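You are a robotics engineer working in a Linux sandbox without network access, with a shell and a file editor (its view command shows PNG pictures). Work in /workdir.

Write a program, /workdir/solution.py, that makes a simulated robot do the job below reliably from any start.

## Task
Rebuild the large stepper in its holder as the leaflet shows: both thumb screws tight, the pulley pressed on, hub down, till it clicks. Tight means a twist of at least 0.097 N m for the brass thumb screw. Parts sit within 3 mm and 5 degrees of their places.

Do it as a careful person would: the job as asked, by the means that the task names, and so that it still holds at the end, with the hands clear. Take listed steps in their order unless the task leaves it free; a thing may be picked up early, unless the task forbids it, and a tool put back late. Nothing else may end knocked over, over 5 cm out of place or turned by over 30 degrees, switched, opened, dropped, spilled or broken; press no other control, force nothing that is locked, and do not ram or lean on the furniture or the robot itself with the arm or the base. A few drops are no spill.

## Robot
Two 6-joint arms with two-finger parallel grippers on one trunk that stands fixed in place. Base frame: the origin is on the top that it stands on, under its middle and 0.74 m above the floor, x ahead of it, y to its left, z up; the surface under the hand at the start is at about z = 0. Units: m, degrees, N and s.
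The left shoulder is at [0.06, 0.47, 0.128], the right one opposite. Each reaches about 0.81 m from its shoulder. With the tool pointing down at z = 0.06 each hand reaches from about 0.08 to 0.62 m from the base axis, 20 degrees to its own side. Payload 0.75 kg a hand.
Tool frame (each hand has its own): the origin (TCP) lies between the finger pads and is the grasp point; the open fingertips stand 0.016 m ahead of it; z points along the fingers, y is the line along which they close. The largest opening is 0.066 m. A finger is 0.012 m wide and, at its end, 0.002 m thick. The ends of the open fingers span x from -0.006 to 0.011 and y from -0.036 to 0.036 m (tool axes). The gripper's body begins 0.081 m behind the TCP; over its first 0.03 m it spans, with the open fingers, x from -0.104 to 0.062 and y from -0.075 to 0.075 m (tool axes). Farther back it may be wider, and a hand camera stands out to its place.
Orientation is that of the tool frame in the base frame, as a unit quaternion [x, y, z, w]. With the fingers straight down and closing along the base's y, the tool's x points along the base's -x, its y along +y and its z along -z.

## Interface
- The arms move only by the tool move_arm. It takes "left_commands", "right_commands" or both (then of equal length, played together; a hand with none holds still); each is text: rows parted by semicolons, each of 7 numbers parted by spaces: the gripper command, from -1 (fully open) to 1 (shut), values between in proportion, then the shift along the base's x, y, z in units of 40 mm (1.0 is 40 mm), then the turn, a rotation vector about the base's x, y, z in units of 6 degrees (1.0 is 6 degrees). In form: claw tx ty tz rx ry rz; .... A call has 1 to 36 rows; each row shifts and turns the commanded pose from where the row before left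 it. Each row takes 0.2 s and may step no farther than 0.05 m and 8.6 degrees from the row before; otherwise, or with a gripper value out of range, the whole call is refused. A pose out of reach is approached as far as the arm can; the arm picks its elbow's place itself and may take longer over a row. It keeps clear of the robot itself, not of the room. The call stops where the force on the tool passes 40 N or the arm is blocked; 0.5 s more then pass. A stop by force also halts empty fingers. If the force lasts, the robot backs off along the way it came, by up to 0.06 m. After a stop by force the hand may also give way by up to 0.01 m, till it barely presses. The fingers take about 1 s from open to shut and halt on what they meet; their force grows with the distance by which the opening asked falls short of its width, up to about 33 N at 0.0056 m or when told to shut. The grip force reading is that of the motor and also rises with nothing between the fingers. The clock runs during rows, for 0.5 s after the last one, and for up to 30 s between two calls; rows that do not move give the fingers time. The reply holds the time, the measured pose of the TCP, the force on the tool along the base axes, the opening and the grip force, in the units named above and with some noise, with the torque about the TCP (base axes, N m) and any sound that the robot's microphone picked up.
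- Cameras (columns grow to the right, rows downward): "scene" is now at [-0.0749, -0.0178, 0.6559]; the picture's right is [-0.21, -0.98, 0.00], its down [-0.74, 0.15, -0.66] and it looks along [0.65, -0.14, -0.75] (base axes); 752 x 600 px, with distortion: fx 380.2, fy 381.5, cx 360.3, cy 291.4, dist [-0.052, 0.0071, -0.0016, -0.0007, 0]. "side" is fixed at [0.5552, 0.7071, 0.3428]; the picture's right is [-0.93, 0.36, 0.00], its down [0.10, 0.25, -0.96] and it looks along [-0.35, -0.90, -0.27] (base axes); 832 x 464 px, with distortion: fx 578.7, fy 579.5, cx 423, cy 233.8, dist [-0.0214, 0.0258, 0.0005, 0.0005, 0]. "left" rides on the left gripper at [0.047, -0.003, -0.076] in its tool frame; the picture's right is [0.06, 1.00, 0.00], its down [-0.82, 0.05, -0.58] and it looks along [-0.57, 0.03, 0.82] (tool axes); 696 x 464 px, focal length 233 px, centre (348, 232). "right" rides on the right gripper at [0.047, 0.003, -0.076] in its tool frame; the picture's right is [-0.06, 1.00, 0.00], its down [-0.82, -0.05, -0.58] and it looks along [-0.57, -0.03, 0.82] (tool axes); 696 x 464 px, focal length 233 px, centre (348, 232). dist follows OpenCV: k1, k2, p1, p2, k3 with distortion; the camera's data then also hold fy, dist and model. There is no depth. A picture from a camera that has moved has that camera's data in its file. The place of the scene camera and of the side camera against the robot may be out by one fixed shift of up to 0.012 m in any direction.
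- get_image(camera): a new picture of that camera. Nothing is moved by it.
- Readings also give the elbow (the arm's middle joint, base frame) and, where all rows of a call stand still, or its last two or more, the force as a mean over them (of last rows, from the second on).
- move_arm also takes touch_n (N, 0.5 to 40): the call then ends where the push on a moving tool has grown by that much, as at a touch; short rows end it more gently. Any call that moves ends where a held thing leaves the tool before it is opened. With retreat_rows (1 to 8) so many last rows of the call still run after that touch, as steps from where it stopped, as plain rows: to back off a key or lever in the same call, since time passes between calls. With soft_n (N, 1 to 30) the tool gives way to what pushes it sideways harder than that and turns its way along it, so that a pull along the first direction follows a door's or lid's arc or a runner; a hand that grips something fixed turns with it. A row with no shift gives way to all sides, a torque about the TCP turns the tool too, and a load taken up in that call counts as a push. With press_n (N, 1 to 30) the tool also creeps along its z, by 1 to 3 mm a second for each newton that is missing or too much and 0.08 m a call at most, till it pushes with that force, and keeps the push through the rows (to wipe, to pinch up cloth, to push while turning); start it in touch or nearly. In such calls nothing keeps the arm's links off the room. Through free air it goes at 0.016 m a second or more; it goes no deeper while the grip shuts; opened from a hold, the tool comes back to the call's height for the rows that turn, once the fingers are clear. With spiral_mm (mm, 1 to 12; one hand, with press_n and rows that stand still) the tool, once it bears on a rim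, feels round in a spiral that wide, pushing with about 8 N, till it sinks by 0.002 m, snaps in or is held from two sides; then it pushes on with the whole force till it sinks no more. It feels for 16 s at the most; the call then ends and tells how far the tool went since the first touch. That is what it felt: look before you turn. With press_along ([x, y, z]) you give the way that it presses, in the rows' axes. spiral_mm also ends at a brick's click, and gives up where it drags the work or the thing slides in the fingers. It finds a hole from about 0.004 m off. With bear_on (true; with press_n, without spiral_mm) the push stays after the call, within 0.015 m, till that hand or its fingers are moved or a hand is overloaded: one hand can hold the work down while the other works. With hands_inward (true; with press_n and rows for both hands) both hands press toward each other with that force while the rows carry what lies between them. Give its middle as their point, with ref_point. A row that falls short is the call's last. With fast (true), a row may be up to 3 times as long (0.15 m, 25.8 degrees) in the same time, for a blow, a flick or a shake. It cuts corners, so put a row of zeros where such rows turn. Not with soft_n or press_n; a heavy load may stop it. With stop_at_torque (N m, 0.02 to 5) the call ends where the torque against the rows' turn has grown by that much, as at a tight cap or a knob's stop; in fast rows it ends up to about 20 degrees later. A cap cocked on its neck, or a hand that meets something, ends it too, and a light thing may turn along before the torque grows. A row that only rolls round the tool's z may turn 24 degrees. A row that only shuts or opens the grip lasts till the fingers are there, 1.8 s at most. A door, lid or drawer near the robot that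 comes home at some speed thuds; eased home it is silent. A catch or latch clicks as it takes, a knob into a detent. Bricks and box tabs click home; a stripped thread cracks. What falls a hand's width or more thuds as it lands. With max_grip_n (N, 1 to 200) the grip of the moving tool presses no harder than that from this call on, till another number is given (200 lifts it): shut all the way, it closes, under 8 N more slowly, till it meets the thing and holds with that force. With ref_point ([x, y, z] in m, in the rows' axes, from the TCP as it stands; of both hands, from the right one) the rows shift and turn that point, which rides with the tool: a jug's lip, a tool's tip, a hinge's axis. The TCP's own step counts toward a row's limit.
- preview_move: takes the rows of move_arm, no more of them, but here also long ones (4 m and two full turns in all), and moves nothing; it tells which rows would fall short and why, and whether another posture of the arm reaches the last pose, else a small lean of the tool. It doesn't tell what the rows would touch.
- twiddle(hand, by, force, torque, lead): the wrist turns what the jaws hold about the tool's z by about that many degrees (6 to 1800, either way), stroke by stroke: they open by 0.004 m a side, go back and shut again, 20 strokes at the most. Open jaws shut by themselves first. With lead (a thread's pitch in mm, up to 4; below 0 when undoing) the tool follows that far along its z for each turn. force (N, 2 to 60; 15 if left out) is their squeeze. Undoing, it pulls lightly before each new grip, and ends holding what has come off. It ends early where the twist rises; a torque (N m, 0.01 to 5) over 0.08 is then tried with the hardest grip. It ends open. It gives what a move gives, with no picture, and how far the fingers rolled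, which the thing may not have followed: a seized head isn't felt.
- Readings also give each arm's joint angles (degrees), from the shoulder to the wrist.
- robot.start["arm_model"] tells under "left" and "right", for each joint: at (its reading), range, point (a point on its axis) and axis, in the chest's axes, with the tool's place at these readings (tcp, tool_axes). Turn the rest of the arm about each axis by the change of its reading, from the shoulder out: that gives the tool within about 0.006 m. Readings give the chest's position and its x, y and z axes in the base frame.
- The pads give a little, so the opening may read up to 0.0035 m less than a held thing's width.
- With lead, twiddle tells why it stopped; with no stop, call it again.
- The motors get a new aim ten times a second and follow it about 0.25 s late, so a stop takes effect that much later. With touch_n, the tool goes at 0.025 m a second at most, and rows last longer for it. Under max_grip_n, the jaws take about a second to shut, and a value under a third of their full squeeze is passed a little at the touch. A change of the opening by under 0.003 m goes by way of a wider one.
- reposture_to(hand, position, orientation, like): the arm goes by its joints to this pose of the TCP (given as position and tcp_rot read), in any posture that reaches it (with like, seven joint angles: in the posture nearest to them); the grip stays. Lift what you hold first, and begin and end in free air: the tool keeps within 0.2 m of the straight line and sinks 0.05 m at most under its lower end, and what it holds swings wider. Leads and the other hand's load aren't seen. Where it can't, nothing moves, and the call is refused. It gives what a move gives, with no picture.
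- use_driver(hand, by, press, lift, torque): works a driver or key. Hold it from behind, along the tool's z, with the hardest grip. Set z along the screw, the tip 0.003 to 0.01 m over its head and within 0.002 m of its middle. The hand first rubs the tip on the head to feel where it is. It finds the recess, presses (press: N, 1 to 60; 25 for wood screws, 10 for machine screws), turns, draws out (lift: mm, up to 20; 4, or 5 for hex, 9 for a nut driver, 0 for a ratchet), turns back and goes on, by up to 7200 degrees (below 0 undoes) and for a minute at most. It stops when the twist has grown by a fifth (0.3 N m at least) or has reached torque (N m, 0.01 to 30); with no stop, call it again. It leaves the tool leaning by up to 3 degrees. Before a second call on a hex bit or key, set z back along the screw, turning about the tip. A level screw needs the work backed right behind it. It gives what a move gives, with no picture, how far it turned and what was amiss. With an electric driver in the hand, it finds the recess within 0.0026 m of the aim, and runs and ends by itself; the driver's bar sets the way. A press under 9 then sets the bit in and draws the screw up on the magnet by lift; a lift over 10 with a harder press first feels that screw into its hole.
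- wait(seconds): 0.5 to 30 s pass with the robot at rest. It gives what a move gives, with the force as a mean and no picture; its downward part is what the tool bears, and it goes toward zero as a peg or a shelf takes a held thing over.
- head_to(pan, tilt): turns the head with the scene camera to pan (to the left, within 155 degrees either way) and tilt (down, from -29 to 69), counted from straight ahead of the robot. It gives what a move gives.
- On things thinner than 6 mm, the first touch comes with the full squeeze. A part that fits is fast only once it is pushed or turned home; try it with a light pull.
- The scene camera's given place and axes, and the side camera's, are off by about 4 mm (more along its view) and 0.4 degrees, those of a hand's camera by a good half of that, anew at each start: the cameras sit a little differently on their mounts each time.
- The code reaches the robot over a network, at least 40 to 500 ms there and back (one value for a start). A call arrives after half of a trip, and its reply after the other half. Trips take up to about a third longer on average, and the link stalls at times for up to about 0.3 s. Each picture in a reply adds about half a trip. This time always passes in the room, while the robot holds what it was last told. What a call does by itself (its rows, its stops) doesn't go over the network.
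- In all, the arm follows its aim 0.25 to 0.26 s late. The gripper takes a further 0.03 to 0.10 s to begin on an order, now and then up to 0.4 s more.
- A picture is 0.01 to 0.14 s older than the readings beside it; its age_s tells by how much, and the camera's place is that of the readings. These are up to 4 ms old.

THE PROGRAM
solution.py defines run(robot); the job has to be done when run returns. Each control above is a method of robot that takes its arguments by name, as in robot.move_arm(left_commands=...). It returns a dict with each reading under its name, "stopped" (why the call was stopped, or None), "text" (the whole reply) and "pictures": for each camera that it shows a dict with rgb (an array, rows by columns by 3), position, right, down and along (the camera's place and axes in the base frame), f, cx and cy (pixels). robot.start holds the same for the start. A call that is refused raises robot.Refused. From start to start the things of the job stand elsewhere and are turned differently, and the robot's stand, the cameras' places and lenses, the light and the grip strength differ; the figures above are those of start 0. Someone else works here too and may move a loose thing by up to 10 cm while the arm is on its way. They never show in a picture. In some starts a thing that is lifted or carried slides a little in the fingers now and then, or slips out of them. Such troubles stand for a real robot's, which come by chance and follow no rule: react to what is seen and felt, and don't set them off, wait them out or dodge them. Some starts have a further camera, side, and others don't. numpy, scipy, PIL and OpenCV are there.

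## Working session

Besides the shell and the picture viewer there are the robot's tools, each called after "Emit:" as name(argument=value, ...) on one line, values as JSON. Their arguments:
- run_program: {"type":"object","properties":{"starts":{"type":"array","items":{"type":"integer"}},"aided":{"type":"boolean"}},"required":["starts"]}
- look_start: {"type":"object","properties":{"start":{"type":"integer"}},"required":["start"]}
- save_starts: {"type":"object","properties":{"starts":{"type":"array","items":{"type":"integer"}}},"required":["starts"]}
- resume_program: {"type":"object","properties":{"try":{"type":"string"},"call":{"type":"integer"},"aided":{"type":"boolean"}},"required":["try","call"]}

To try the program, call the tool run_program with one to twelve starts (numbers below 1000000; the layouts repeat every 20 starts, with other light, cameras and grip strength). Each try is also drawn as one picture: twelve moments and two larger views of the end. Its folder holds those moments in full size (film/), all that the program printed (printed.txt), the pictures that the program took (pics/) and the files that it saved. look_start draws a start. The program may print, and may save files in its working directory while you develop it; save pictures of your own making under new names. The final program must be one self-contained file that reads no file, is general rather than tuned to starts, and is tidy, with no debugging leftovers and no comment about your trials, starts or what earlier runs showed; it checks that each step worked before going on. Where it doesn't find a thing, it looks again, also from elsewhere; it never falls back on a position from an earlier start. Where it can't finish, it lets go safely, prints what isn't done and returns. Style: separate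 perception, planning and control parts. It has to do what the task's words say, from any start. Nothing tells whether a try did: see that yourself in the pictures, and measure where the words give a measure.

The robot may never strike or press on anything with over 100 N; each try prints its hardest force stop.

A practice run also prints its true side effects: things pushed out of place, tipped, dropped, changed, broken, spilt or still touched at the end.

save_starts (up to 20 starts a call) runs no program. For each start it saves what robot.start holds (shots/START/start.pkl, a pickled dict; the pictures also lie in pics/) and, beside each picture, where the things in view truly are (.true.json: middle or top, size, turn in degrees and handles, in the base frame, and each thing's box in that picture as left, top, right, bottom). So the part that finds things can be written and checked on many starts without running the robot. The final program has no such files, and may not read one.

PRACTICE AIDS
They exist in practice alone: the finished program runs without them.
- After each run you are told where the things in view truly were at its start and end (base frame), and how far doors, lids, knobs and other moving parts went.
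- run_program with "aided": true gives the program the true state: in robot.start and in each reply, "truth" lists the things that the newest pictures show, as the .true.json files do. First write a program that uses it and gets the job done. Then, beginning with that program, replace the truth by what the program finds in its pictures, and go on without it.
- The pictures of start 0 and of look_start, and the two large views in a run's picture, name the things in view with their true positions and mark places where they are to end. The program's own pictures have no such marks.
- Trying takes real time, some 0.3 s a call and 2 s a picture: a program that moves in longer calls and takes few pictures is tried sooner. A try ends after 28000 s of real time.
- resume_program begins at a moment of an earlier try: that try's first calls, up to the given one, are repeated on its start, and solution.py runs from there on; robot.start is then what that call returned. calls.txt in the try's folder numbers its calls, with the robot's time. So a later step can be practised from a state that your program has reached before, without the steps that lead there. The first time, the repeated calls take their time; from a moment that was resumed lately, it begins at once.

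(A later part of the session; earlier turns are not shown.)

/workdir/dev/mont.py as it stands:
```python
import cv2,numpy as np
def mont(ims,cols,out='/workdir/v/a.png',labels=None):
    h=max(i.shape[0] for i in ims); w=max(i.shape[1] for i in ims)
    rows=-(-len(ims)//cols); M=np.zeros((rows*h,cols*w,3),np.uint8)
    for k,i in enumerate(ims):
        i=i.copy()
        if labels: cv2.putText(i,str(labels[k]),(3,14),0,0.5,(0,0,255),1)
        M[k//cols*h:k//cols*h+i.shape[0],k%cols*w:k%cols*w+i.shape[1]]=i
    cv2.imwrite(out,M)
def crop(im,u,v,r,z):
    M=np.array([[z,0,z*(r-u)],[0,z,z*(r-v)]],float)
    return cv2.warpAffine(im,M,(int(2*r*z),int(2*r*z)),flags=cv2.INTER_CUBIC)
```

```bash
cd /workdir && cat src/g_planning.py src/h_control.py
```

```text
# =============================================================================
# Planning: which hand takes a part and how, and the ways between
# =============================================================================
TRAVEL_HEIGHT = 0.128       # above the upright screws and the finished motor
ARRIVAL = 18                # mm; how far above its first gate a part arrives
PAD_MIDDLE = 3.0            # mm; along the tool's x


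def tool_pose(heading, tilt):
    """The fingers point down, or by tilt towards the heading; the camera is then on the under side."""
    return turn(Z * heading) @ turn(Y * (np.pi - tilt))


def raised(T, height):
    return pose(Z * height) @ T


def grip_pose(kind, heading, tilt):
    """The tool's pose, in a part's frame, for taking it."""
    T = tool_pose(heading, tilt)
    low, high = kind.grip
    corners = finger_section(0, 1, 0)
    tip = np.array([PAD_MIDDLE, 0, FINGERTIP])
    sag = carry(T, tip)[2] - carry(T, corners)[:, 2].min()
    touch = tip - Z * min(3.0, (high - low) / 3)
    return pose((Z * (low + sag - carry(T, tip)[2]) - carry(T, touch) * [1, 1, 0]) * MM) @ T


def gripper_points(opening):
    """Points all over the fingers and over the front of the gripper's body, in the tool's frame."""
    fingers = np.vstack([finger_section(opening, side, back) for side in (1, -1) for back in (0, 6, 14, 24, 36, 50, 64)])
    across = np.linspace(-75, 75, 11)
    body = [(x, y, -81) for x in np.linspace(-104, 62, 12) for y in across]
    sides = [(x, y, z) for x in (-104, 62) for y in across for z in (-96, -111)]
    return fingers * MM, np.array(body + sides) * MM


class Obstacles:
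    """The table's things as outlines with heights, and the leaflet as a slope."""

    def __init__(self, things, leaflet):
        self.leaflet, self.columns = leaflet, []
        for thing in things:
            T = thing.T
            doubt = 0.0 if thing.identified else 4 * MM
            for corners in thing.kind.shape.skin:
                corners = carry(T, corners)
                self.columns.append((ConvexHull(corners[:, :2]).equations, corners[:, 2].max(), doubt))

    def clearance(self, points):
        gaps = [np.maximum((points[:, :2] @ sides[:, :2].T + sides[:, 2]).max(axis=1) - doubt, points[:, 2] - top).min()
                for sides, top, doubt in self.columns]
        return min(gaps + [points[:, 2].min() + 10 * MM, self.leaflet.clearance(points)])


@dataclass
class Leaflet:
    """The leaflet leans back from its foot, which runs across in front of the robot."""
    foot: np.ndarray        # a point on that line, seen from above
    back: np.ndarray        # the level direction in which it leans
    LEAN = 36 * DEG

    def clearance(self, points):
        behind = (points[:, :2] - self.foot) @ self.back
        return (points[:, 2] * np.sin(self.LEAN) - behind * np.cos(self.LEAN)).min()


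def strain(hand, T):
    """How near a pose brings the arm to its limits: 0 is easy, infinite is out of the question."""
    _, shoulder, elbow, forearm, pitch, roll = hand.angles_for(T) / DEG
    bend = elbow - hand.linkage.crank / DEG
    margins = np.array([(bend - 14) / 36, (shoulder + 24) / 10, (67 - shoulder) / 6, (80 - abs(forearm)) / 35,
                        (pitch - 15) / 20, (121 - pitch) / 8, (166 - abs(roll)) / 20])
    return np.inf if margins.min() < 0 else float((np.clip(1 - margins, 0, 1) ** 2).sum() * 3)


def crowding(obstacles, T, points):
    """The same for how near the gripper comes to other things."""
    fingers, body = (obstacles.clearance(carry(T, group)) / MM for group in points)
    if fingers < 0.5 or body < 5:
        return np.inf
    return 2 * np.clip(1 - fingers / 8, 0, 1) ** 2 + 3 * np.clip(1 - body / 25, 0, 1) ** 2


def pose_cost(hand, T, rise, obstacles, points):
    """The cost of coming down to a tool pose from rise above it."""
    cost = max(strain(hand, T), strain(hand, raised(T, rise)))
    return cost if cost == np.inf else cost + crowding(obstacles, T, points)


def hover_height(kind):
    """How far above its grip a part is looked at, and lifted to."""
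    return (kind.height - kind.grip[0] + 35) * MM


def approach_opening(kind):
    return min(FULL_OPENING, (kind.width + 20) * MM)


def release_opening(kind):
    return min(FULL_OPENING, (kind.width + 9) * MM)


@dataclass
class Plan:
    hand: Hand
    grip: np.ndarray        # the tool's pose in the part's frame
    yaw: float              # of the part on its seat
    cost: float


def grip_headings(kind):
    if kind is REAR_CAP:
        return np.array([90, 270]) * DEG        # the fingers keep off the plug
    return np.arange(0, 360, 90 if kind.symmetry else 15) * DEG


def plan_transfer(hands, thing, seat, obstacles, tilts=(-15, 0, 10, 20, 30, 38, 45)):
    """The easiest way to take a thing and set it on a seat, or None."""
    kind = thing.kind
    opened, parted = gripper_points(approach_opening(kind)), gripper_points(release_opening(kind))
    yaws = np.arange(0, 360, 360 // kind.symmetry if kind.symmetry else 15) * DEG
    rise = (kind.gates[0] + ARRIVAL) * MM
    plans = []
    for hand, tilt in itertools.product(hands, np.array(tilts) * DEG):
        effort = 2 * tilt ** 2 + (0.5 if tilt < 0 else 0)
        setting = {}
        for heading in grip_headings(kind):
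            grip = grip_pose(kind, heading, tilt)
            taking = pose_cost(hand, thing.T @ grip, hover_height(kind), obstacles, opened)
            for yaw in yaws if taking < np.inf else ():
                key = round((heading + yaw) / DEG) % 360
                if key not in setting:
                    setting[key] = pose_cost(hand, seat @ turn(Z * yaw) @ grip, rise, obstacles, parted)
                rolls = [abs(hand.angles_for(T @ grip)[5]) for T in (thing.T, seat @ turn(Z * yaw))] if setting[key] < np.inf else [0]
                plans.append(Plan(hand, grip, yaw, effort + taking + setting[key] + 0.05 * sum(rolls)))
    return min((plan for plan in plans if plan.cost < np.inf), key=lambda plan: plan.cost, default=None)


def plan_twist(hands, screw, obstacles):
    """The hand, and its pose in the screw's frame, for turning it: as upright as the reach allows."""
    options = []
    for hand, tilt in itertools.product(hands, np.arange(0, 16, 2) * DEG):
        bearing = np.arctan2(*(screw.T[:3, 3] - hand.linkage.shoulder)[1::-1])
        grip = pose(Z * (SCREW.grip[0] + 4) * MM) @ tool_pose(bearing - yaw_of(screw.T), tilt) @ pose((-MM, 0, 4 * MM - FINGERTIP * MM))
        cost = pose_cost(hand, screw.T @ grip, 0.0, obstacles, gripper_points(release_opening(SCREW)))
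        options.append(Plan(hand, grip, 0.0, cost + (tilt / (6 * DEG)) ** 2))
    return min((plan for plan in options if plan.cost < np.inf), key=lambda plan: plan.cost, default=None)


def plan_viewpoint(hand, point, distance, obstacles, swings=range(-90, 91, 30)):
    """An easy tool pose with the point that far ahead of the fingers, and its cost."""
    points = gripper_points(FULL_OPENING)
    bearing = np.arctan2(*(point - hand.linkage.shoulder)[1::-1])
    options = []
    for swung, tilt in itertools.product(np.array(swings) * DEG, np.array([0, 12, 24, 36, 46]) * DEG):
        T = pose(point) @ tool_pose(bearing + swung, tilt) @ pose((-0.02, 0, -distance))
        options.append((pose_cost(hand, T, 0.0, obstacles, points) + tilt ** 2 + 0.1 * swung ** 2, T))
    return min(options, key=lambda option: option[0])[::-1]


def within_reach(linkage, T):
    """The pose, drawn level towards the shoulder if the arm would be stretched."""
    wrist = T[:3, 3] - T[:3, 2] * linkage.hand - linkage.shoulder
    farthest = np.sqrt(max((0.98 * (linkage.upper + linkage.fore)) ** 2 - wrist[2] ** 2, 0.01))
    level = wrist * [1, 1, 0]
    return pose(-unit(level) * max(0.0, np.linalg.norm(level) - farthest)) @ T


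def plan_route(hand, goal, load):
    """Tool poses from over here to over the goal, above everything. load is points in the tool's frame."""
    start, linkage = hand.T, hand.linkage
    points = np.vstack([*gripper_points(hand.opening), *load])
    first, last = hand.angles, hand.angles_for(goal)
    wrists = [T[:3, 3] - T[:3, 2] * linkage.hand for T in (start, goal)]
    count = int(max(np.abs(last - first).max() / (10 * DEG), np.linalg.norm(wrists[1] - wrists[0]) / 0.04)) + 2
    route = []
    for share in np.linspace(0, 1, count):
        T = hand.pose_for(first + share * (last - first))
        T[:3, 3] = wrists[0] + share * (wrists[1] - wrists[0]) + T[:3, 2] * linkage.hand
        route.append(within_reach(linkage, raised(T, max(0.0, TRAVEL_HEIGHT - carry(T, points)[:, 2].min()))))
    return route


# =============================================================================
# Control: moving a soft arm to where it is wanted
# =============================================================================
class Trouble(Exception):
    """A step didn't work."""


class Slack:
    """A Kalman filter for how far the joints come to rest behind their aim."""
    AIM, CENTRE, FRICTION, SAG = (slice(k, k + 6) for k in (0, 6, 12, 18))
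    GIVE = np.array([0, 2.2, 1.6, 3.3, 3.3, 0]) * DEG       # for each kg of load and m of lever

    def __init__(self, linkage):
        self.linkage, self.load = linkage, 0.0
        self.state = np.r_[np.zeros(12), 0.25, 0.68, 0.4, 0.09, 0.08, 0.25, 0, 1.9, 1.5, 1.8, 1.8, 0] * DEG
        self.P = np.diag(np.r_[np.zeros(6), np.full(6, 0.08), 0.04, 0.1, 0.06, 0.03, 0.03, 0.04, 0, 0.3, 0.4, 0.8, 0.8, 0] * DEG) ** 2

    def terms(self, angles, heading):
        """The lag as a matrix on the state, and the part of it that the load adds."""
        axes, jacobian = self.linkage.forward(angles)[:3, :3], self.linkage.jacobian(angles)
        lever = axes[2] @ jacobian[:3]
        by_aim = -np.linalg.pinv(jacobian, 1e-3) @ np.block([[axes.T, np.zeros((3, 3))], [np.zeros((3, 3)), np.eye(3)]])
        return np.hstack([by_aim, np.eye(6), np.diag(heading), np.diag(lever)]), self.load * self.GIVE * lever

    def lag(self, angles, heading):
        """heading: the way that each joint turned last, or zero for one that is to stay without creeping."""
        matrix, by_load = self.terms(angles, heading)
        return matrix @ self.state + by_load

    def doubt_aim(self):
        self.P[self.AIM], self.P[:, self.AIM] = 0, 0
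        self.P[self.AIM, self.AIM] = spread((4, 4, 8), 1)

    def drift(self, amount):
        self.P[self.AIM, self.AIM] += spread(0.03, 0.01)
        self.P[self.CENTRE, self.CENTRE] += np.eye(6) * amount ** 2

    def learn(self, angles, heading, lag, moved):
        """Takes in the lag of the joints that moved. Gives how far the robot's aim lies from the one kept here."""
        matrix, by_load = self.terms(angles, heading)
        matrix, surprise = matrix[moved], (lag - by_load - matrix @ self.state)[moved]
        noise = matrix[:, self.AIM] @ spread(0.8, 0.08) @ matrix[:, self.AIM].T + np.eye(len(matrix)) * (0.08 * DEG) ** 2
        expected = matrix @ self.P @ matrix.T + noise
        expected *= max(1.0, surprise @ np.linalg.solve(expected, surprise) / 16)
        gain = self.P @ matrix.T @ np.linalg.inv(expected)
        self.state += gain @ surprise
        self.P -= gain @ matrix @ self.P
        offset, self.state[self.AIM] = self.state[self.AIM].copy(), 0
        return offset


class Arm:
    """Drives one hand. Rows are steps from the robot's last aim, so that aim is kept here."""
    MOST_ROWS = 36
    GRID = 0.1 * MM         # the robot keeps its aim to this
    DEAD = 0.05 * DEG       # a joint is left alone for less than this
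    STICKY = np.array([0.25, 0.1, 0.25, 0, 0, 0]) * DEG     # and a large one for less than this, if others can make up
    CARE = 1 / np.r_[0.3 * MM, 0.3 * MM, 2 * MM, 0.7 * DEG, 0.7 * DEG, 0.3 * DEG]

    def __init__(self, robot, hand):
        self.robot, self.hand, self.linkage = robot, hand, hand.linkage
        self.claw = -1.0
        self.slack = Slack(self.linkage)
        self.reply = robot.start
        self.guess_aim()

    def reading(self, what):
        return np.asarray(self.reply[f"{self.hand.name}_{what}"])

    def guess_aim(self):
        self.aim = self.linkage.forward(self.hand.angles + self.slack.lag(self.hand.angles, np.zeros(6)))
        self.slack.doubt_aim()

    def note(self, reply):
        self.reply = reply
        self.hand.note_reading(read_pose(reply, self.hand.name))
        self.hand.opening = float(self.reading("opening"))
        return reply

    def send(self, aims, still=0):
        """Plays aims as rows, as many as each needs, and then rows that stand still."""
        rows = []
        for aim in aims:
            start = self.aim
            count = int(max(np.linalg.norm((aim - start)[:3, 3]) / 0.048,
                            np.linalg.norm(rotation_vector(aim @ inverse(start))) / (8.4 * DEG))) + 1
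            for share in np.arange(1, count + 1) / count:
                goal = blend(start, aim, share)
                shift = np.round((goal - self.aim)[:3, 3] / self.GRID) * self.GRID
                rows.append(np.r_[shift / 0.04, rotation_vector(goal @ inverse(self.aim)) / (6 * DEG)])
                self.aim = pose(self.aim[:3, 3] + shift, goal[:3, :3])
        rows += [np.zeros(6)] * still
        for part in np.array_split(rows, (len(rows) - 1) // self.MOST_ROWS + 1):
            text = "; ".join(" ".join(f"{value:.5f}" for value in (self.claw, *row)) for row in part)
            if self.note(self.robot.move_arm(**{self.hand.name + "_commands": text}))["stopped"]:
                self.guess_aim()
                raise Trouble(f"the {self.hand.name} arm was stopped: {self.reply['stopped']}")

    def follow_angles(self, targets, still=1, free=True):
        """Takes the joints through angles, aiming past each by its slack. free: nothing is being touched."""
        start = passed = self.hand.angles
        heading, stretch, doubled, aims = np.zeros(6), np.zeros(6), np.zeros(6, bool), []
        for target in targets:
            step = np.where(np.abs(target - passed) > self.DEAD, target - passed, 0)
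            back = step * heading < 0
            stretch, doubled = np.where(back, 0, stretch) + np.abs(step), doubled | back
            heading, passed = np.where(step, np.sign(step), heading), passed + step
            aims.append(self.linkage.forward(passed + self.slack.lag(passed, heading)))
        self.send(aims, still)
        self.slack.drift(0.02 * DEG + 0.002 * np.linalg.norm(self.hand.angles - start))
        moved = stretch > np.where(doubled, 2.0, 0.4) * DEG
        if free and moved.any():
            offset = self.slack.learn(self.hand.angles, heading, self.linkage.solve(self.aim) - self.hand.angles, moved)
            self.aim = pose(offset[:3]) @ self.aim @ turn(offset[3:])

    def paced(self, corners, step):
        """Joint angles along straight lines through true poses, at most step apart and closer at the ends."""
        lengths = [max(np.linalg.norm((B - A)[:3, 3]) / step, np.linalg.norm(rotation_vector(B @ inverse(A))) / (7.5 * DEG), 1e-6)
                   for A, B in zip(corners, corners[1:])]
        marks = np.r_[0, np.cumsum(lengths)]
        paces = np.ones(int(np.ceil(marks[-1])))
        if len(paces) > 2 and step > 5 * MM:
            paces = np.r_[0.4, paces[1:], 0.5, 0.25]
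        places = np.interp(np.cumsum(paces) / paces.sum() * marks[-1], marks, np.arange(len(corners)))
        numbers = np.minimum(places.astype(int), len(corners) - 2)
        return [self.hand.angles_for(blend(corners[k], corners[k + 1], place - k)) for k, place in zip(numbers, places)]

    def travel(self, goal, load=()):
        """Up, across and down, with a pause before each change of way so that the joints catch up."""
        route = plan_route(self.hand, goal, load)
        up, across = self.paced([self.hand.T, route[0]], 0.025), self.paced(route, 0.04)
        self.follow_angles(up + across + across[-1:] * 2 + self.paced([route[-1], goal], 0.025), still=2)

    def move(self, goal, step=0.01, **options):
        self.follow_angles(self.paced([self.hand.T, goal], step), **options)

    def bring(self, work, goal, step=0.008, **options):
        """Brings work, a frame that rides with the tool, to the goal. The wrist makes up for joints that stay."""
        hand = self.hand
        riding = inverse(hand.T) @ work
        target = hand.angles_for(goal @ inverse(riding))
        stays = np.abs(target - hand.angles) < self.STICKY
        motion = self.CARE[:, None] * (adjoint(inverse(riding)) @ self.linkage.jacobian(target))
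        target[~stays] += np.linalg.lstsq(motion[:, ~stays], motion[:, stays] @ (target - hand.angles)[stays], rcond=None)[0]
        target[stays] = hand.angles[stays]
        self.move(hand.pose_for(target), step, **options)

    def relax(self):
        """Stays where it is and stops pushing."""
        self.follow_angles([self.hand.angles], still=0)

    def set_opening(self, opening):
        self.claw = float(np.clip(1 - 2 * opening / FULL_OPENING, -1, 1))
        self.send([], still=1)

    def twiddle(self, **options):
        self.note(self.robot.twiddle(hand=self.hand.name, **options))
        self.guess_aim()
        self.claw = float(np.clip(1 - 2 * self.hand.opening / FULL_OPENING, -1, 1))
        return self.reply
```

```bash
cd /workdir && cat src/j_job.py dev/hooks.py dev/truth_survey.py dev/lib.py dev/show.py
```

```text
# =============================================================================
# The job
# =============================================================================
class Job:
    PECKS = 8       # tries at each gate

    def __init__(self, robot):
        self.robot, self.belief = robot, Belief()
        self.hands = [Hand(self.belief, name, robot.start) for name in ("left", "right")]
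        self.arms = {hand: Arm(robot, hand) for hand in self.hands}
        self.things = [Thing(self.belief, kind)
                       for kind in (HOLDER, REAR_CAP, STATOR, ROTOR, FRONT_CAP, SCREW, SCREW, PULLEY)]
        self.holder, self.rear, self.stator, self.rotor, self.front, *self.screws, self.pulley = self.things
        self.eyes = Eyes(robot, self.belief, self.things)
        self.survey = Survey(robot, self.belief, self.things)
        self.parked, self.calibrated, self.done = set(), set(), []

    # ---- getting about ----
    def obstacles(self, but=None):
        return Obstacles([thing for thing in self.things if thing.found and thing is not but and not thing.held],
                         self.survey.leaflet)

    def travel(self, hand, goal):
        load = [carry(inverse(hand.T) @ thing.T, np.vstack(thing.kind.shape.skin))
                for thing in self.things if thing.parent is hand]
        self.parked.discard(hand)
        self.arms[hand].travel(goal, load)

    def park(self, hand):
        if hand not in self.parked:
            side = np.sign(hand.linkage.shoulder[1])
            self.travel(hand, pose((0.33, 0.30 * side, 0.25)) @ tool_pose(-side * 30 * DEG, 0))
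            self.parked.add(hand)

    def call_on(self, hand):
        """Clears the other hand away and, the first time, learns this arm's errors from the holder."""
        for other in self.hands:
            if other is not hand:
                self.park(other)
        if hand not in self.calibrated:
            for swings, distance in ((-60, -45, -30), 0.15), ((30, 45, 60), 0.12), ((-15, 0, 15), 0.09):
                self.travel(hand, plan_viewpoint(hand, self.motor_top(), distance, self.obstacles(), swings)[0])
                if not self.eyes.look(hand, self.built()):
                    raise Trouble("the holder isn't where it was seen")
            self.holder.identified = True
            self.calibrated.add(hand)
        return self.arms[hand]

    def built(self):
        """The holder and what sits in it, from the top down."""
        return [thing for thing in self.things[::-1] if thing.seated] + [self.holder]

    def motor_top(self):
        return carry(self.holder.T, Z * MM * max(thing.kind.seat + thing.kind.height for thing in self.built()) / 2)

    # ---- where the parts belong ----
    def guide(self, thing):
        return {REAR_CAP: self.holder, STATOR: self.rear, ROTOR: self.stator, FRONT_CAP: self.stator,
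                SCREW: self.front, PULLEY: self.rotor}[thing.kind]

    def seat(self, thing, guide=None):
        guide = guide or self.guide(thing)
        across = SCREW_HOLES[self.screws.index(thing)] if thing.kind is SCREW else (0, 0)
        return guide.T @ pose(np.r_[across, thing.kind.seat - guide.kind.seat] * MM)

    def height(self, thing):
        """How far a part stands above its seat, in mm."""
        return (inverse(self.seat(thing)) @ thing.T)[2, 3] / MM

    def settle(self, thing, lean=0.1, depth=0.1):
        """Takes in that a part sits on its seat: level, at its height and within its play."""
        guide, seat = self.guide(thing), self.seat(thing)
        thing.attach(guide, spread(0.3, 0.3))
        yaw = yaw_of(inverse(seat) @ thing.T)
        thing.relabel(turn(-Z * (np.round(yaw / np.pi) * np.pi if thing.kind.symmetry else yaw)))
        sitting = inverse(guide.T) @ seat @ turn(Z * yaw_of(inverse(seat) @ thing.T))
        play = thing.kind.play
        self.belief.update(self.belief.get(thing), sitting, np.linalg.inv(spread((play, play, depth), (lean, lean, 1e3))))

    def shake(self):
        """Allows that a touch has moved what is built."""
        for thing in self.built():
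            thing.loosen(*{HOLDER: (0.15, 0.1), REAR_CAP: (1, 0.2), FRONT_CAP: (1, 1)}.get(thing.kind, (0, 0.3)))

    # ---- taking a part ----
    def plan(self, thing):
        plan = plan_transfer(self.hands, thing, self.seat(thing), self.obstacles(but=thing))
        if plan is None:
            raise Trouble(f"no hand can take the {thing.kind.name} to its place")
        return plan

    def inspect(self, hand, thing):
        for swings in (-30, 0, 30), (60, 90), (-60, -90):
            middle = carry(thing.T, Z * thing.kind.height * 0.7 * MM)
            view, cost = plan_viewpoint(hand, middle, 0.075, self.obstacles(), swings)
            if cost < np.inf:
                self.travel(hand, view)
                if self.eyes.identify(hand, thing) and thing.identified:
                    return self.eyes.assume_level(thing)
        raise Trouble(f"the {thing.kind.name} isn't where it was seen")

    def watch(self, hand, things):
        """A look that has to show the first of the things."""
        if things[0] not in self.eyes.look(hand, things):
            raise Trouble(f"the {things[0].kind.name} isn't where it should be")

    def align(self, hand, work, goal, watched, across, along, enough=lambda: False):
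        """Brings the frame work() to goal(), looks and corrects till it is within so many mm."""
        for _ in range(3):
            if enough():
                return
            self.arms[hand].bring(work(), goal())
            self.watch(hand, watched)
            error = to_twist(inverse(goal()) @ work())
            if np.linalg.norm(error[:2]) + abs(error[5]) * 15 * MM < across * MM and abs(error[2]) < along * MM:
                return

    def reach_for(self, hand, thing, grip, opening, watched=()):
        """Comes down on a thing from above till it lies between the open fingers."""
        kind = thing.kind
        touch = pose(Z * kind.grip[0] * MM)
        work = lambda: hand.T @ inverse(grip) @ touch
        over = (kind.height - kind.grip[0] + 5) * MM
        self.arms[hand].claw = 1 - 2 * opening / FULL_OPENING
        self.travel(hand, raised(thing.T @ grip, over + 0.015))
        self.watch(hand, [thing, *watched])
        self.align(hand, work, lambda: raised(thing.T @ touch, over), [thing, *watched], 2.2, 4)
        self.align(hand, work, lambda: thing.T @ touch, [thing, *watched], 1.6, 1.5)

    def pick(self, hand, thing, grip):
        arm, kind = self.arms[hand], thing.kind
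        self.reach_for(hand, thing, grip, approach_opening(kind))
        arm.set_opening(0)
        if abs(hand.opening / MM - kind.width + 1) > 4:
            raise Trouble(f"the fingers missed the {kind.name}")
        thing.attach(hand, spread(1.2, 1.5))
        arm.slack.load = kind.mass
        arm.move(raised(hand.T, (45 if kind is SCREW else 25) * MM), 0.008)
        self.check_hold(hand, thing)
        if np.linalg.norm((inverse(thing.T) @ hand.T - grip)[:3, 3]) > 12 * MM:
            raise Trouble(f"the {kind.name} has slipped")

    def check_hold(self, hand, thing, others=()):
        thing.loosen(1.5, 3)
        if hand.opening < 3 * MM or thing not in self.eyes.look(hand, [thing, *others]):
            raise Trouble(f"the {thing.kind.name} has left the fingers")

    # ---- setting it in ----
    def lower(self, hand, thing, goal):
        """Lowers a held part towards a goal where it may meet something, and looks how far it got."""
        self.arms[hand].bring(thing.T, goal, 0.003, free=False)
        self.shake()
        thing.loosen(0.5, 1.2)
        self.watch(hand, [thing, *self.built()])
        return self.height(thing)

    def pass_gate(self, hand, thing, gate, over):
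        """Pecks at an opening till a held part has entered it; over(height, aside) gives poses on its axis."""
        inside = lambda: self.height(thing) < max(gate - 2.5, 1.3)
        for peck in range(self.PECKS):
            aside = 0.7 * (peck > 1) * np.array([np.cos(2.4 * peck), np.sin(2.4 * peck)])
            if peck or gate == thing.kind.gates[0]:
                self.align(hand, lambda: thing.T, lambda: over(gate + 5, aside), [thing, *self.built()], 1.3, 3.5, inside)
            elif self.height(thing) > gate + 9:
                self.lower(hand, thing, over(gate + 4))
            if not inside():
                self.lower(hand, thing, over(gate - 6, aside))
            if inside():
                return True
        return False

    def set_in(self, hand, thing, yaw):
        kind = thing.kind
        guides = (self.front, self.stator, self.rear) if kind is SCREW else (self.guide(thing),) * 3
        over = lambda guide, height, aside=(0, 0): (self.seat(thing, guide) @ pose(np.r_[aside, height] * MM) @ turn(Z * yaw))
        self.travel(hand, over(guides[0], kind.gates[0] + ARRIVAL) @ inverse(thing.T) @ hand.T)
        self.check_hold(hand, thing, self.built())
        for gate, guide in zip(kind.gates, guides):
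            if kind is SCREW and gate == kind.gates[-1]:
                self.lower(hand, thing, over(guide, gate + 4))
                self.lower(hand, thing, over(guide, gate - 8))
            elif not self.pass_gate(hand, thing, gate, lambda *place: over(guide, *place)):
                raise Trouble(f"the {kind.name} doesn't go in")
        if self.height(thing) > 1 and kind is not SCREW:
            self.lower(hand, thing, over(guides[-1], -5))

    def let_go(self, hand, thing):
        arm, kind = self.arms[hand], thing.kind
        arm.slack.load = 0.0
        arm.relax()
        thing.attach(None, spread(0.7, 1.0))
        arm.set_opening(release_opening(kind))
        arm.move(raised(hand.T, hover_height(kind) - 15 * MM), 0.008)
        self.shake()
        self.watch(hand, [thing, *self.built()])

    def install(self, thing):
        if not thing.identified:
            hand = self.plan(thing).hand
            self.call_on(hand)
            self.inspect(hand, thing)
        plan = self.plan(thing)
        self.call_on(plan.hand)
        self.pick(plan.hand, thing, plan.grip)
        self.set_in(plan.hand, thing, plan.yaw)
        if thing.kind is PULLEY:
            self.press_home(plan.hand, thing, plan.yaw)
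        self.let_go(plan.hand, thing)
        if thing.kind is SCREW:
            self.settle(thing, 0.4, 20)
        elif abs(self.height(thing)) > 1.6:
            raise Trouble(f"the {thing.kind.name} isn't down on its seat")
        else:
            self.settle(thing, 0.4 if thing.kind is ROTOR else 0.1)

    # ---- making it fast ----
    def tighten(self, screw):
        plan = plan_twist(self.hands, screw, self.obstacles(but=screw))
        hand, arm = plan.hand, self.call_on(plan.hand)
        for _ in range(5):
            self.reach_for(hand, screw, plan.grip, release_opening(SCREW) + 4 * MM, [self.front])
            reply = arm.twiddle(by=1800, force=15, torque=0.12, lead=0.8)
            self.belief.loosen(screw, spread((0.1, 0.1, 3), 0.1))
            self.shake()
            arm.move(raised(hand.T, 0.03), 0.008)
            self.watch(hand, [screw, *self.built()])
            if self.height(screw) < 1.0 and "twist" in reply["text"]:
                return

    def press_home(self, hand, thing, yaw):
        for depth in (10, 15, 20, 25, 30):
            self.lower(hand, thing, self.seat(thing) @ pose(-Z * depth * MM) @ turn(Z * yaw))
            if "click" in self.arms[hand].reply["text"]:
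                return

    def steps(self):
        return ([("install", thing) for thing in self.things[1:-1]] + [("tighten", screw) for screw in self.screws]
                + [("install", self.pulley)])

    def prepare(self):
        for hand in self.hands:
            self.eyes.calibrate_mount(View(self.robot.start["pictures"][hand.name]), hand)
            self.park(hand)
        self.survey.update()

    def recover(self):
        for hand, arm in self.arms.items():
            for thing in self.things:
                if thing.parent is hand:
                    thing.attach(None, spread(5, 5))
                    arm.slack.load = 0.0
            if arm.claw > 0:
                arm.set_opening(FULL_OPENING)
            self.park(hand)
        self.survey.update()

    def do(self, step):
        for _ in range(2):
            try:
                getattr(self, step[0])(step[1])
                return self.done.append(step)
            except Trouble:
                self.recover()
        raise Trouble(f"{step[0]} {step[1].kind.name}")

    def run(self):
        if not self.done:
            self.prepare()
        for step in self.steps()[len(self.done):]:
            self.do(step)
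        for hand in self.hands:
            self.park(hand)


def run(robot):
    try:
        Job(robot).run()
    except Trouble as trouble:
        print("Not done:", trouble)

# ---------------- dev hooks (never in the final file) ----------------
import pickle, time, traceback, functools, io, base64, zlib
np.set_printoptions(precision=2, suppress=True, linewidth=220)
U6 = np.r_[[MM]*3, [DEG]*3]
OUT = open('trace.txt', 'w'); RESUME = None
class Rec:
    def __init__(s, robot):
        s._r = robot; s.start = robot.start; s.Refused = robot.Refused; s.log = []; s.truth = {}; s.t = 0; s.dbg = []
        s._note('start', {}, robot.start)
    def _note(s, name, kw, r):
        n = len(s.log); e = dict(r); e['pictures'] = {}
        for c, p in r['pictures'].items():
            e['pictures'][c] = {k: v for k, v in p.items() if k != 'rgb'}
            if SAVE: cv2.imwrite('im%03d_%s.png' % (n, c), np.asarray(p['rgb'])[..., ::-1])
        e['call'] = name; e['kw'] = kw; s.log.append(e); s.t = r.get('t', s.t)
        if r.get('truth'):
            s.truth = {}
            for t in r['truth']: s.truth.setdefault(t['name'], []).append(t)
        if r.get('stopped'): say('STOP', r['stopped'][:250])
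        extra = [l for l in r.get('text', '').split('\n') if l and not l.startswith(('t:', 'left', 'right', 'chest', 'head', 'truth', 'stopped'))]
        extra += [l for l in r.get('text', '').split('\n') if l.startswith(('left ', 'right ')) and 'joints allow' not in l]
        if extra and name != 'get_image' and name != 'start': say('TEXT', extra)
    def __getattr__(s, name):
        if name.startswith('__'): raise AttributeError(name)
        def f(**kw):
            r = getattr(s._r, name)(**kw); s._note(name, kw, r); return r
        return f
REC = None; SAVE = True; JOB = None
def say(*a): print('[%3d %4.0f]' % ((len(REC.log) - 1, REC.t) if REC else (0, 0)), *a, flush=True, file=OUT)
def hook(cls, name, before=None, after=None):
    if not hasattr(cls, name): return
    f = getattr(cls, name)
    @functools.wraps(f)
    def g(*a, **k):
        if before: before(*a, **k)
        r = f(*a, **k)
        if after: after(r, *a, **k)
        return r
    setattr(cls, name, g)
def off_seat(thing, T):
    rel = inverse(JOB.seat(thing)) @ T; y = yaw_of(rel)
    return to_twist(rel @ turn(-Z * (np.round(y / np.pi) * np.pi if thing.kind.symmetry else y))) / U6
def _acc(eyes, hand, thing, fit):
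    seen = hand.camera().inverse() @ thing.estimate()
    rel = ''
    try:
        e = off_seat(thing, hand.camera().T @ fit.T)
        if np.linalg.norm(e[:2]) < 20: rel = ' seat%s' % np.round(e, 1)
    except Exception: pass
    if fit.visible > 0: say('   %s %-13s sup %.2f vis %3.0f sur %.1f %s d%s%s' % (hand.name[0], thing.kind.name, fit.support, fit.visible, fit.surprise, 'ok ' if merit(fit) >= Eyes.CONVINCING else 'meh' if merit(fit) >= Eyes.PASSABLE and fit.visible > 40 else 'BAD', np.round(to_twist(inverse(seen.T) @ fit.T) / U6, 1), rel))
    REC.dbg.append(dict(n=len(REC.log) - 1, cam=hand.name, kind=thing.kind.name, T=fit.T, prior=seen.T, cov=eyes.belief.covariance(seen), sup=fit.support, tool=inverse(hand.camera().T) @ hand.T, opening=hand.opening,
                        others=[(o.kind.name, inverse(hand.camera().T) @ o.T) for o in eyes.things if o.found and o is not thing]))
hook(Eyes, 'accept', before=_acc)
def _sent(r, arm, *a, **k):
    say(' move %s pos %s lag %s F %s open %.1f' % (arm.hand.name[0], np.round(arm.hand.T[:3, 3] * 1e3, 1), (arm.linkage.solve(arm.aim) - arm.hand.angles) / DEG, arm.reading('contact_force'), arm.hand.opening * 1e3))
hook(Arm, 'send', after=_sent)
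def _followed(r, arm, targets, still=1, **k):
    step = still * MM; G = arm.hand.pose_for(targets[-1]); T = arm.hand.T; b = unit((G[:3, 3] - arm.linkage.shoulder) * [1, 1, 0]); d = (carry(T, Z * .017) - carry(G, Z * .017)) / MM
    say('  miss %s step %.0f free %d rad %.1f tan %.1f z %.1f turn %.2f' % (arm.hand.name[0], step / MM, k.get('free', True), d @ b, d @ np.cross(Z, b), d[2], np.linalg.norm(rotation_vector(T @ inverse(G))) / DEG))
hook(Arm, 'follow_angles', after=_followed)
hook(Arm, 'twiddle', after=lambda r, arm, **k: say(' twiddle', k, np.round(arm.hand.T[:3, 3] * 1e3, 1), arm.reading('wrist_torque'), r['stopped'], arm.hand.opening, arm.hand.angles / DEG))
def _plan(p, job, thing, *a, **k):
    say('PLAN', thing.kind.name, p.hand.name, 'tilt %.0f cost %.2f yaw %.0f' % (180 - tilt_of(p.grip) / DEG, p.cost, p.yaw / DEG), np.round(p.hand.angles_for(thing.T @ p.grip) / DEG))
hook(Job, 'plan', after=_plan)
hook(Job, 'lower', after=lambda r, job, hand, thing, goal, *a, **k: say('LOWER', thing.kind.name, 'to', np.round(off_seat(thing, goal)[:3], 1), 'got', np.round(off_seat(thing, thing.T), 1)))
hook(Job, 'settle', before=lambda job, thing, *a, **k: say('SETTLE', thing.kind.name, np.round(off_seat(thing, thing.T), 1)))
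for _n in [n for n in vars(Job) if n in ('install', 'inspect', 'pick', 'set_in', 'let_go', 'tighten', 'press_home', 'stand_up', 'put_down', 'recover', 'relay')]:
    hook(Job, _n, before=lambda *a, _n=_n, **k: say('==', _n, [x.kind.name for x in a if isinstance(x, Thing)]))
hook(Trouble, '__init__', before=lambda t, *a: say('TROUBLE', *a))
class _P(pickle.Pickler):
    def persistent_id(s, o):
        if o is REC: return 'REC'
        if o is REC.start: return 'START'
        if isinstance(o, (type, Kind)): return next((k for k, v in globals().items() if v is o), None)
class _U(pickle.Unpickler):
    def persistent_load(s, k): return REC.start if k == 'START' else globals()[k]
def _check(job, step):
    with open('check%03d.pkl' % (len(REC.log) - 1), 'wb') as f: _P(f).dump(vars(job))
hook(Job, 'do', before=_check)
_init = Job.__init__
def _new(job, robot):
    global JOB; JOB = job
    if RESUME: vars(job).update(_U(io.BytesIO(zlib.decompress(base64.b64decode(RESUME)))).load())
    else: _init(job, robot)
Job.__init__ = _new
_run = run
def run(robot):
    global REC
    REC = Rec(robot); t0 = time.time()
    try: _run(REC)
    except Exception: say(traceback.format_exc()); print(traceback.format_exc()[-600:])
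    finally:
        if SAVE: pickle.dump((REC.log, REC.dbg), open('log.pkl', 'wb'))
        for h in JOB.hands: say(h.name, 'offsets', JOB.belief.values[h.name, 'offsets'] / DEG, 'slack', JOB.arms[h].slack.state[6:] / DEG)
        print('END steps %d calls %d robot %.0f s real %.0f s cpu %.0f s' % (len(JOB.done), len(REC.log), REC.t, time.time() - t0, time.process_time()))

class Survey:
    NAMES = {'motor holder': HOLDER, 'rear end cap': REAR_CAP, 'wound stator': STATOR, 'toothed rotor': ROTOR, 'front end cap': FRONT_CAP, 'brass thumb screw': SCREW, 'blue belt pulley': PULLEY}
    def __init__(s, robot, belief, things): s.robot, s.belief, s.things = robot, belief, things
    def update(s):
        s.robot.get_image(camera='scene'); tr = s.robot.truth
        for name, kind in s.NAMES.items():
            for t, thing in zip(tr[name], [x for x in s.things if x.kind is kind]):
                if thing.parent is not None: continue
                T = standing(*t['centre'], t['yaw'] * DEG) @ pose((0, 3.5 * MM * (kind is REAR_CAP), -kind.height / 2 * MM))
                if kind is HOLDER: T[2, 3] = 0; thing.set_loose(T, spread((4, 4, .05), (.05, .05, 2)))
                else: thing.set_loose(T, spread(4, (1, 1, 1) if kind is SCREW else (3, 3, 1) if not kind.symmetry else (6, 6, 4)))
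        s.leaflet = Leaflet(np.array(tr['large stepper leaflet'][0]['centre'][:2]) - [.096, 0], np.array([1., 0]))
import sys,glob,pickle,json,time; sys.path.insert(0,'/workdir/dev')
for _f in sorted(glob.glob('/workdir/src/*.py')): exec(compile(open(_f).read(),_f,'exec'))
from mont import *
np.set_printoptions(precision=2,suppress=True,linewidth=220)
KINDS={k.name:k for k in (HOLDER,REAR_CAP,STATOR,ROTOR,FRONT_CAP,SCREW,PULLEY)}
U6=np.r_[[MM]*3,[DEG]*3]
def load(run): return pickle.load(open(f'/workdir/runs/{run}/log.pkl','rb'))
def view_of(run,L,n,cam=None):
    cam=cam or list(L[n]['pictures'])[0]; c=dict(L[n]['pictures'][cam]); c['rgb']=cv2.imread(f'/workdir/runs/{run}/im%03d_%s.png'%(n,cam))[...,::-1]; return View(c)
def screens_of(d):
    return [(fingers_shape(d['opening']),d['tool'],.8*MM)]+[(KINDS[k].shape,T,0.) for k,T in d['others'] if np.linalg.norm(T[:3,3]-d['T'][:3,3])<.12]
def overlay(run,L,D,n,size=500,r=None,dots=True):
    v=view_of(run,L,n); ds=[(d,trace(v,KINDS[d['kind']].shape,d['T'],screens_of(d))) for d in D if d['n']==n]
    ds=[x for x in ds if len(x[1].pixels)]
    px=np.vstack([t.pixels for d,t in ds if d['kind']!='holder' or len(ds)==1] or [np.array([[0,0],[696,464]])]); c=(px.max(0)+px.min(0))/2
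    r=r or (px.max(0)-px.min(0)).max()/2+25; z=size/2/r
    im=crop((255*(v.rgb[...,::-1]/255)**0.7).astype(np.uint8),*c,r,z)
    for d,t in ds if dots else ():
        for p,w in zip(t.pixels,t.weights): cv2.circle(im,tuple(((p-c+r)*z*16).astype(int)),14,(0,255,0) if d['sup']>.55 else (0,0,255),-1,cv2.LINE_AA,4)
    return im
def rows_of(text): return np.array([[float(x) for x in r.split()] for r in text.split(';')])
def aims(L,h):
    """integrated commanded pose per call; segment number grows at each reset"""
    A=read_pose(L[0],h); seg=0
    for n,e in enumerate(L):
        t=e['kw'].get(h+'_commands'); mine=t or e['kw'].get('hand')==h
        if t:
            for r in rows_of(t): A=pose(A[:3,3]+r[1:4]*.04,(turn(r[4:]*6*DEG)@A)[:3,:3])
        if mine:
            if e['stopped'] or not t or 'press_n' in e['kw']: A=read_pose(e,h); seg+=1
            yield n,e,A,seg
def plot(series,out='/workdir/v/a.png',cols=3,W=520,H=300):
    ims=[]
    for title,x,y,c in series:
        im=np.full((H,W,3),255,np.uint8); x,y=np.array(x,float),np.array(y,float); x0,x1,y0,y1=x.min(),x.max(),y.min(),y.max()
        for a,b,k in zip(x,y,np.broadcast_to(c,x.shape)): cv2.circle(im,(int(10+(a-x0)/(x1-x0+1e-9)*(W-20)),int(H-10-(b-y0)/(y1-y0+1e-9)*(H-30))),2,[(200,0,0),(0,0,220),(0,150,0),(0,150,200),(150,0,150),(0,0,0)][int(k)%6],-1)
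        cv2.putText(im,'%s x[%.2f %.2f] y[%.2f %.2f]'%(title,x0,x1,y0,y1),(3,12),0,.45,(0,0,0),1); cv2.rectangle(im,(0,0),(W-1,H-1),(0,0,0)); ims.append(im)
    mont(ims,cols,out)
from lib import *
run=sys.argv[1]; L,D=load(run); ns=[int(x) for x in sys.argv[2:] if x[0].isdigit()]
if 'full' in sys.argv: ims=[(255*(view_of(run,L,n).rgb[...,::-1]/255)**.7).clip(0,255).astype(np.uint8) for n in ns]
else: ims=[overlay(run,L,D,n,dots='raw' not in sys.argv,size=450 if len(ns)>4 else 600) for n in ns]
mont(ims,min(len(ims),4 if len(ns)>4 and 'full' not in sys.argv else 2),labels=ns)
```

View /workdir/start0/pics/000_scene.png

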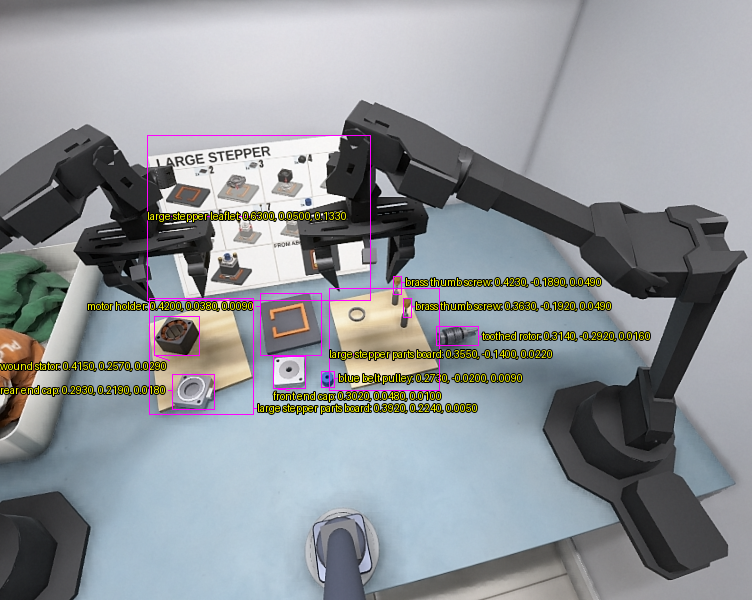

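```bash
cd /workdir && ls runs | tail -20 && grep -n "==\|TROUBLE\|LOWER\|SETTLE\|PLAN" runs/011_start2/trace.txt | cut -c1-170 | head -120
```

```text
004_start13
005_start9
006_start1
006_start14
006_start8
007_start14
008_start14
009_start14
010_start1
010_start14
010_start2
010_start4
010_start6
010_start8
011_start1
011_start14
011_start15
011_start2
011_start4
011_start8
5:[  3    7] == install ['rear end cap']
6:[  3    7] PLAN rear end cap left tilt 0 cost 1.12 yaw 0 [-28.  28.  88.  -0.  63. 150.]
16:[  9   19] == inspect ['rear end cap']
20:[ 11   24] PLAN rear end cap left tilt 30 cost 1.61 yaw 0 [-32.  21. 102.  14.  43. -42.]
21:[ 11   24] == pick ['rear end cap']
35:[ 20   36] == set_in ['rear end cap']
48:[ 26   46] LOWER rear end cap to [-0.  -0.1 -1.2] got [-0.2  0.6  0.3 -0.3 -0.1 -0.1]
49:[ 26   46] == let_go ['rear end cap']
57:[ 30   51] SETTLE rear end cap [-0.1  0.8  0.5  0.2 -0.2 -0.2]
58:[ 30   51] == install ['stator']
59:[ 30   51] PLAN stator left tilt 0 cost 0.13 yaw 180 [-55.  -9. 139.  -1.  49. -42.]
60:[ 30   51] == inspect ['stator']
64:[ 32   58] PLAN stator left tilt 0 cost 0.20 yaw 180 [-55.  -9. 140.  -1.  48. -43.]
65:[ 32   58] == pick ['stator']
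79:[ 41   70] == set_in ['stator']
99:[ 49   82] LOWER stator to [ 0.  -0.1 -3.5] got [-0.5  0.2  0.4  0.1 -0.2  0.1]
100:[ 49   82] == let_go ['stator']
109:[ 53   86] SETTLE stator [-0.7  0.2  0.5  0.2 -0.1  0.4]
110:[ 53   86] == install ['rotor']
111:[ 53   86] PLAN rotor right tilt 20 cost 0.26 yaw 0 [ 55.  -4. 126.   4.  39. -10.]
129:[ 60  103] == inspect ['rotor']
133:[ 62  107] PLAN rotor right tilt 20 cost 0.25 yaw 0 [ 56.  -3. 125.   1.  38.  -9.]
134:[ 62  107] == pick ['rotor']
148:[ 71  118] == set_in ['rotor']
173:[ 79  132] LOWER rotor to [ 0. -0. 41.] got [-0.9  0.  41.5  0.2 -0.1  0. ]
180:[ 81  137] LOWER rotor to [-0.   0.  34.6] got [ 0.1 -0.6 35.5  0.1 -0.3  0. ]
187:[ 83  142] LOWER rotor to [ 0.   0.  24.6] got [-0.1  2.6 22.1  1.7 -0.4 -0. ]
194:[ 85  148] LOWER rotor to [ 0.   0.1 11. ] got [ 0.5  1.8  6.8  1.2 -0.4  0. ]
201:[ 87  150] LOWER rotor to [0.  0.1 1. ] got [-0.   1.3  3.5  1.3  0.   0. ]
208:[ 89  152] LOWER rotor to [ 0.1 -0.  -5. ] got [ 0.1  0.  -1.   1.4 -0.  -0. ]
209:[ 89  152] == let_go ['rotor']
219:[ 93  156] SETTLE rotor [ 0.2 -0.1  0.1 -0.5 -0.   0. ]
220:[ 93  156] == install ['front end cap']
221:[ 93  156] PLAN front end cap right tilt 20 cost 0.52 yaw 180 [ 72.  19. 105. -27.  47.  77.]
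222:[ 93  156] == inspect ['front end cap']
226:[ 95  160] PLAN front end cap right tilt 20 cost 0.52 yaw 180 [ 72.  20. 105. -27.  48.  78.]
227:[ 95  160] == pick ['front end cap']
241:[104  172] == set_in ['front end cap']
262:[110  181] LOWER front end cap to [ 0.  -0.1 34.5] got [-0.6 -1.7 35.8 -0.3  0.4  0. ]
270:[112  184] LOWER front end cap to [-0.1 -0.  16. ] got [-0.9  0.2 15.6  0.1  0.6  0.1]
278:[114  186] LOWER front end cap to [-0.1 -0.   6. ] got [-0.9 -0.7  8.8  0.1  0.5 -0.1]
286:[116  188] LOWER front end cap to [-0.1  0.4 -3.5] got [-0.6 -0.9  1.4 -0.3  0.6  0. ]
301:[120  191] LOWER front end cap to [-0.3  0.4 -3.5] got [-0.8 -2.1  1.9  1.5  0.6 -0.3]
323:[126  196] LOWER front end cap to [ 0.2 -0.4 -3.5] got [-0.2 -1.9  1.3 -0.6  0.5 -0.1]
352:[134  203] LOWER front end cap to [ 0.5  1.  -3.5] got [-0.4 -1.1  0.8  0.7  0.6 -0.4]
353:[134  203] == let_go ['front end cap']
364:[138  208] SETTLE front end cap [-0.3  0.3  0.6  0.7  0.3 -0.2]
365:[138  208] == install ['thumb screw']
366:[138  208] PLAN thumb screw right tilt 20 cost 0.72 yaw 90 [ 39.  12. 103.  -0.  45.  -7.]
367:[138  208] == inspect ['thumb screw']
371:[140  212] PLAN thumb screw right tilt 20 cost 0.72 yaw 90 [ 39.  12. 103.  -0.  44.  -7.]
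372:[140  212] == pick ['thumb screw']
395:[155  228] == set_in ['thumb screw']
420:[161  239] LOWER thumb screw to [-0.2  0.1 59. ] got [-3.2 -0.  62.9  0.4  0.5  0. ]
445:[167  248] LOWER thumb screw to [-0.1  0.1 59. ] got [ 0.1  0.2 63.1 -0.  -0.7 -0. ]
470:[173  257] LOWER thumb screw to [ 0.2 -0.9 59. ] got [ 0.3 -0.5 61.5  0.9 -1.4 -0. ]
479:[175  260] LOWER thumb screw to [-0.   0.  52.7] got [-0.4  0.5 55.5 -0.  -0.9  0. ]
488:[177  264] LOWER thumb screw to [-0.2  0.2 42.7] got [-0.1 -0.6 45.3 -0.5 -0.2  0. ]
497:[179  270] LOWER thumb screw to [-0.4  0.2 12.6] got [-1.6 -1.1 16.  -0.9  0.5 -0. ]
506:[181  275] LOWER thumb screw to [-0.5 -0.3  0.6] got [-2.  -2.1  6.8 -1.1  0.4  0. ]
507:[181  275] == let_go ['thumb screw']
519:[185  280] SETTLE thumb screw [-2.  -2.5  6.1 -1.1  0.3 -0. ]
520:[185  280] == install ['thumb screw']
521:[185  280] PLAN thumb screw right tilt 20 cost 1.16 yaw 120 [ 45.   5. 113.  -3.  41.   0.]
522:[185  280] == inspect ['thumb screw']
526:[187  285] PLAN thumb screw right tilt 30 cost 1.18 yaw 90 [ 36.   4. 118.  28.  38. -60.]
527:[187  285] == pick ['thumb screw']
541:[196  298] == set_in ['thumb screw']
560:[202  314] LOWER thumb screw to [-0.1 -0.  59. ] got [ -2.8 -14.5  55.8  -4.8   1.4  -0. ]
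568:[204  318] LOWER thumb screw to [ 1.1 -1.5 42.9] got [-1.4 -8.3 45.3 -3.3  0.9  0. ]
576:[206  325] LOWER thumb screw to [ 0.5 -1.  12.7] got [-1.4 -8.3 18.6 -3.8  0.7  0. ]
585:[208  328] LOWER thumb screw to [ 0.7 -1.1  0.7] got [-1.7 -9.   7.2 -3.6  0.9  0. ]
586:[208  328] == let_go ['thumb screw']
597:[212  332] SETTLE thumb screw [-1.3 -6.8  5.8 -3.4  0.7 -0. ]
598:[212  332] == tighten ['thumb screw']
720:[258  652] == tighten ['thumb screw']
855:[309  893] == install ['pulley']
856:[309  893] PLAN pulley right tilt 20 cost 0.34 yaw 255 [ 51.  19. 107.  -1.  33.  -4.]
859:[310  897] == inspect ['pulley']
863:[312  901] PLAN pulley right tilt 20 cost 0.35 yaw 240 [ 48.  19. 106.   9.  35. -28.]
864:[312  901] == pick ['pulley']
884:[325  916] == set_in ['pulley']
913:[331  925] LOWER pulley to [-0.1 -0.2 11.3] got [-0.7 -0.5 10.8 -0.1  0.5  0. ]
924:[333  928] LOWER pulley to [-0.1  0.  -5. ] got [-0.  -1.1 -1.5  0.   0.7 -0. ]
925:[333  928] == press_home ['pulley']
935:[335  930] LOWER pulley to [ -0.1   0.4 -10. ] got [-0.7 -2.2 -1.4  1.1  0.2  0. ]
945:[337  932] LOWER pulley to [  0.   0. -15.] got [-0.8 -2.  -1.2  0.6  0.1  0. ]
955:[339  935] LOWER pulley to [ -0.1   0.7 -20. ] got [-0.9 -2.6 -1.3  0.9 -0.  -0. ]
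965:[341  938] LOWER pulley to [ -0.    0.3 -25. ] got [-1.1 -6.2 -0.9  2.4 -0.4  0. ]
975:[343  942] LOWER pulley to [  0.2  -4.4 -30. ] got [-1.2 -8.5 -2.1  2.7  0.3  0. ]
976:[343  942] == let_go ['pulley']
988:[347  947] TROUBLE the pulley isn't down on its seat
989:[347  947] == recover []
993:[350  953] == install ['pulley']
994:[350  953] PLAN pulley left tilt 0 cost 0.44 yaw 255 [-62.  26.  76.  -1.  77. -47.]
995:[350  953] == inspect ['pulley']
999:[352  958] PLAN pulley left tilt 0 cost 0.41 yaw 255 [-62.  26.  77.  -1.  77. -47.]
1000:[352  958] == pick ['pulley']
1015:[361  969] == set_in ['pulley']
1043:[367  976] LOWER pulley to [-0.1 -0.  11.3] got [-0.5 -0.1 11.3  0.   0.2  0. ]
1054:[369  978] LOWER pulley to [ 0.4 -0.2 -5. ] got [-1.2  0.  -0.6  0.1  0.7 -0. ]
1055:[369  978] == press_home ['pulley']
1065:[371  980] LOWER pulley to [  0.  -0. -10.] got [-1.2  0.1 -0.8  0.3  0.4 -0. ]
1075:[373  982] LOWER pulley to [  0.3  -0.1 -15. ] got [-1.4  0.4 -0.9  0.4  0.6  0. ]
1085:[375  985] LOWER pulley to [  0.2   0.1 -20. ] got [-1.1  0.5 -1.2  0.7  0.6  0. ]
1096:[377  988] LOWER pulley to [  0.   -0.1 -25. ] got [-1.6  0.3 -2.6  0.9 -1.2 -0. ]
1107:[379  992] LOWER pulley to [  0.1  -0.1 -30. ] got [-1.6  0.3 -1.9  0.8 -0.7 -0. ]
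1108:[379  992] == let_go ['pulley']
1121:[383  996] TROUBLE the pulley isn't down on its seat
1122:[383  996] == recover []
1126:[386 1002] TROUBLE install pulley
```

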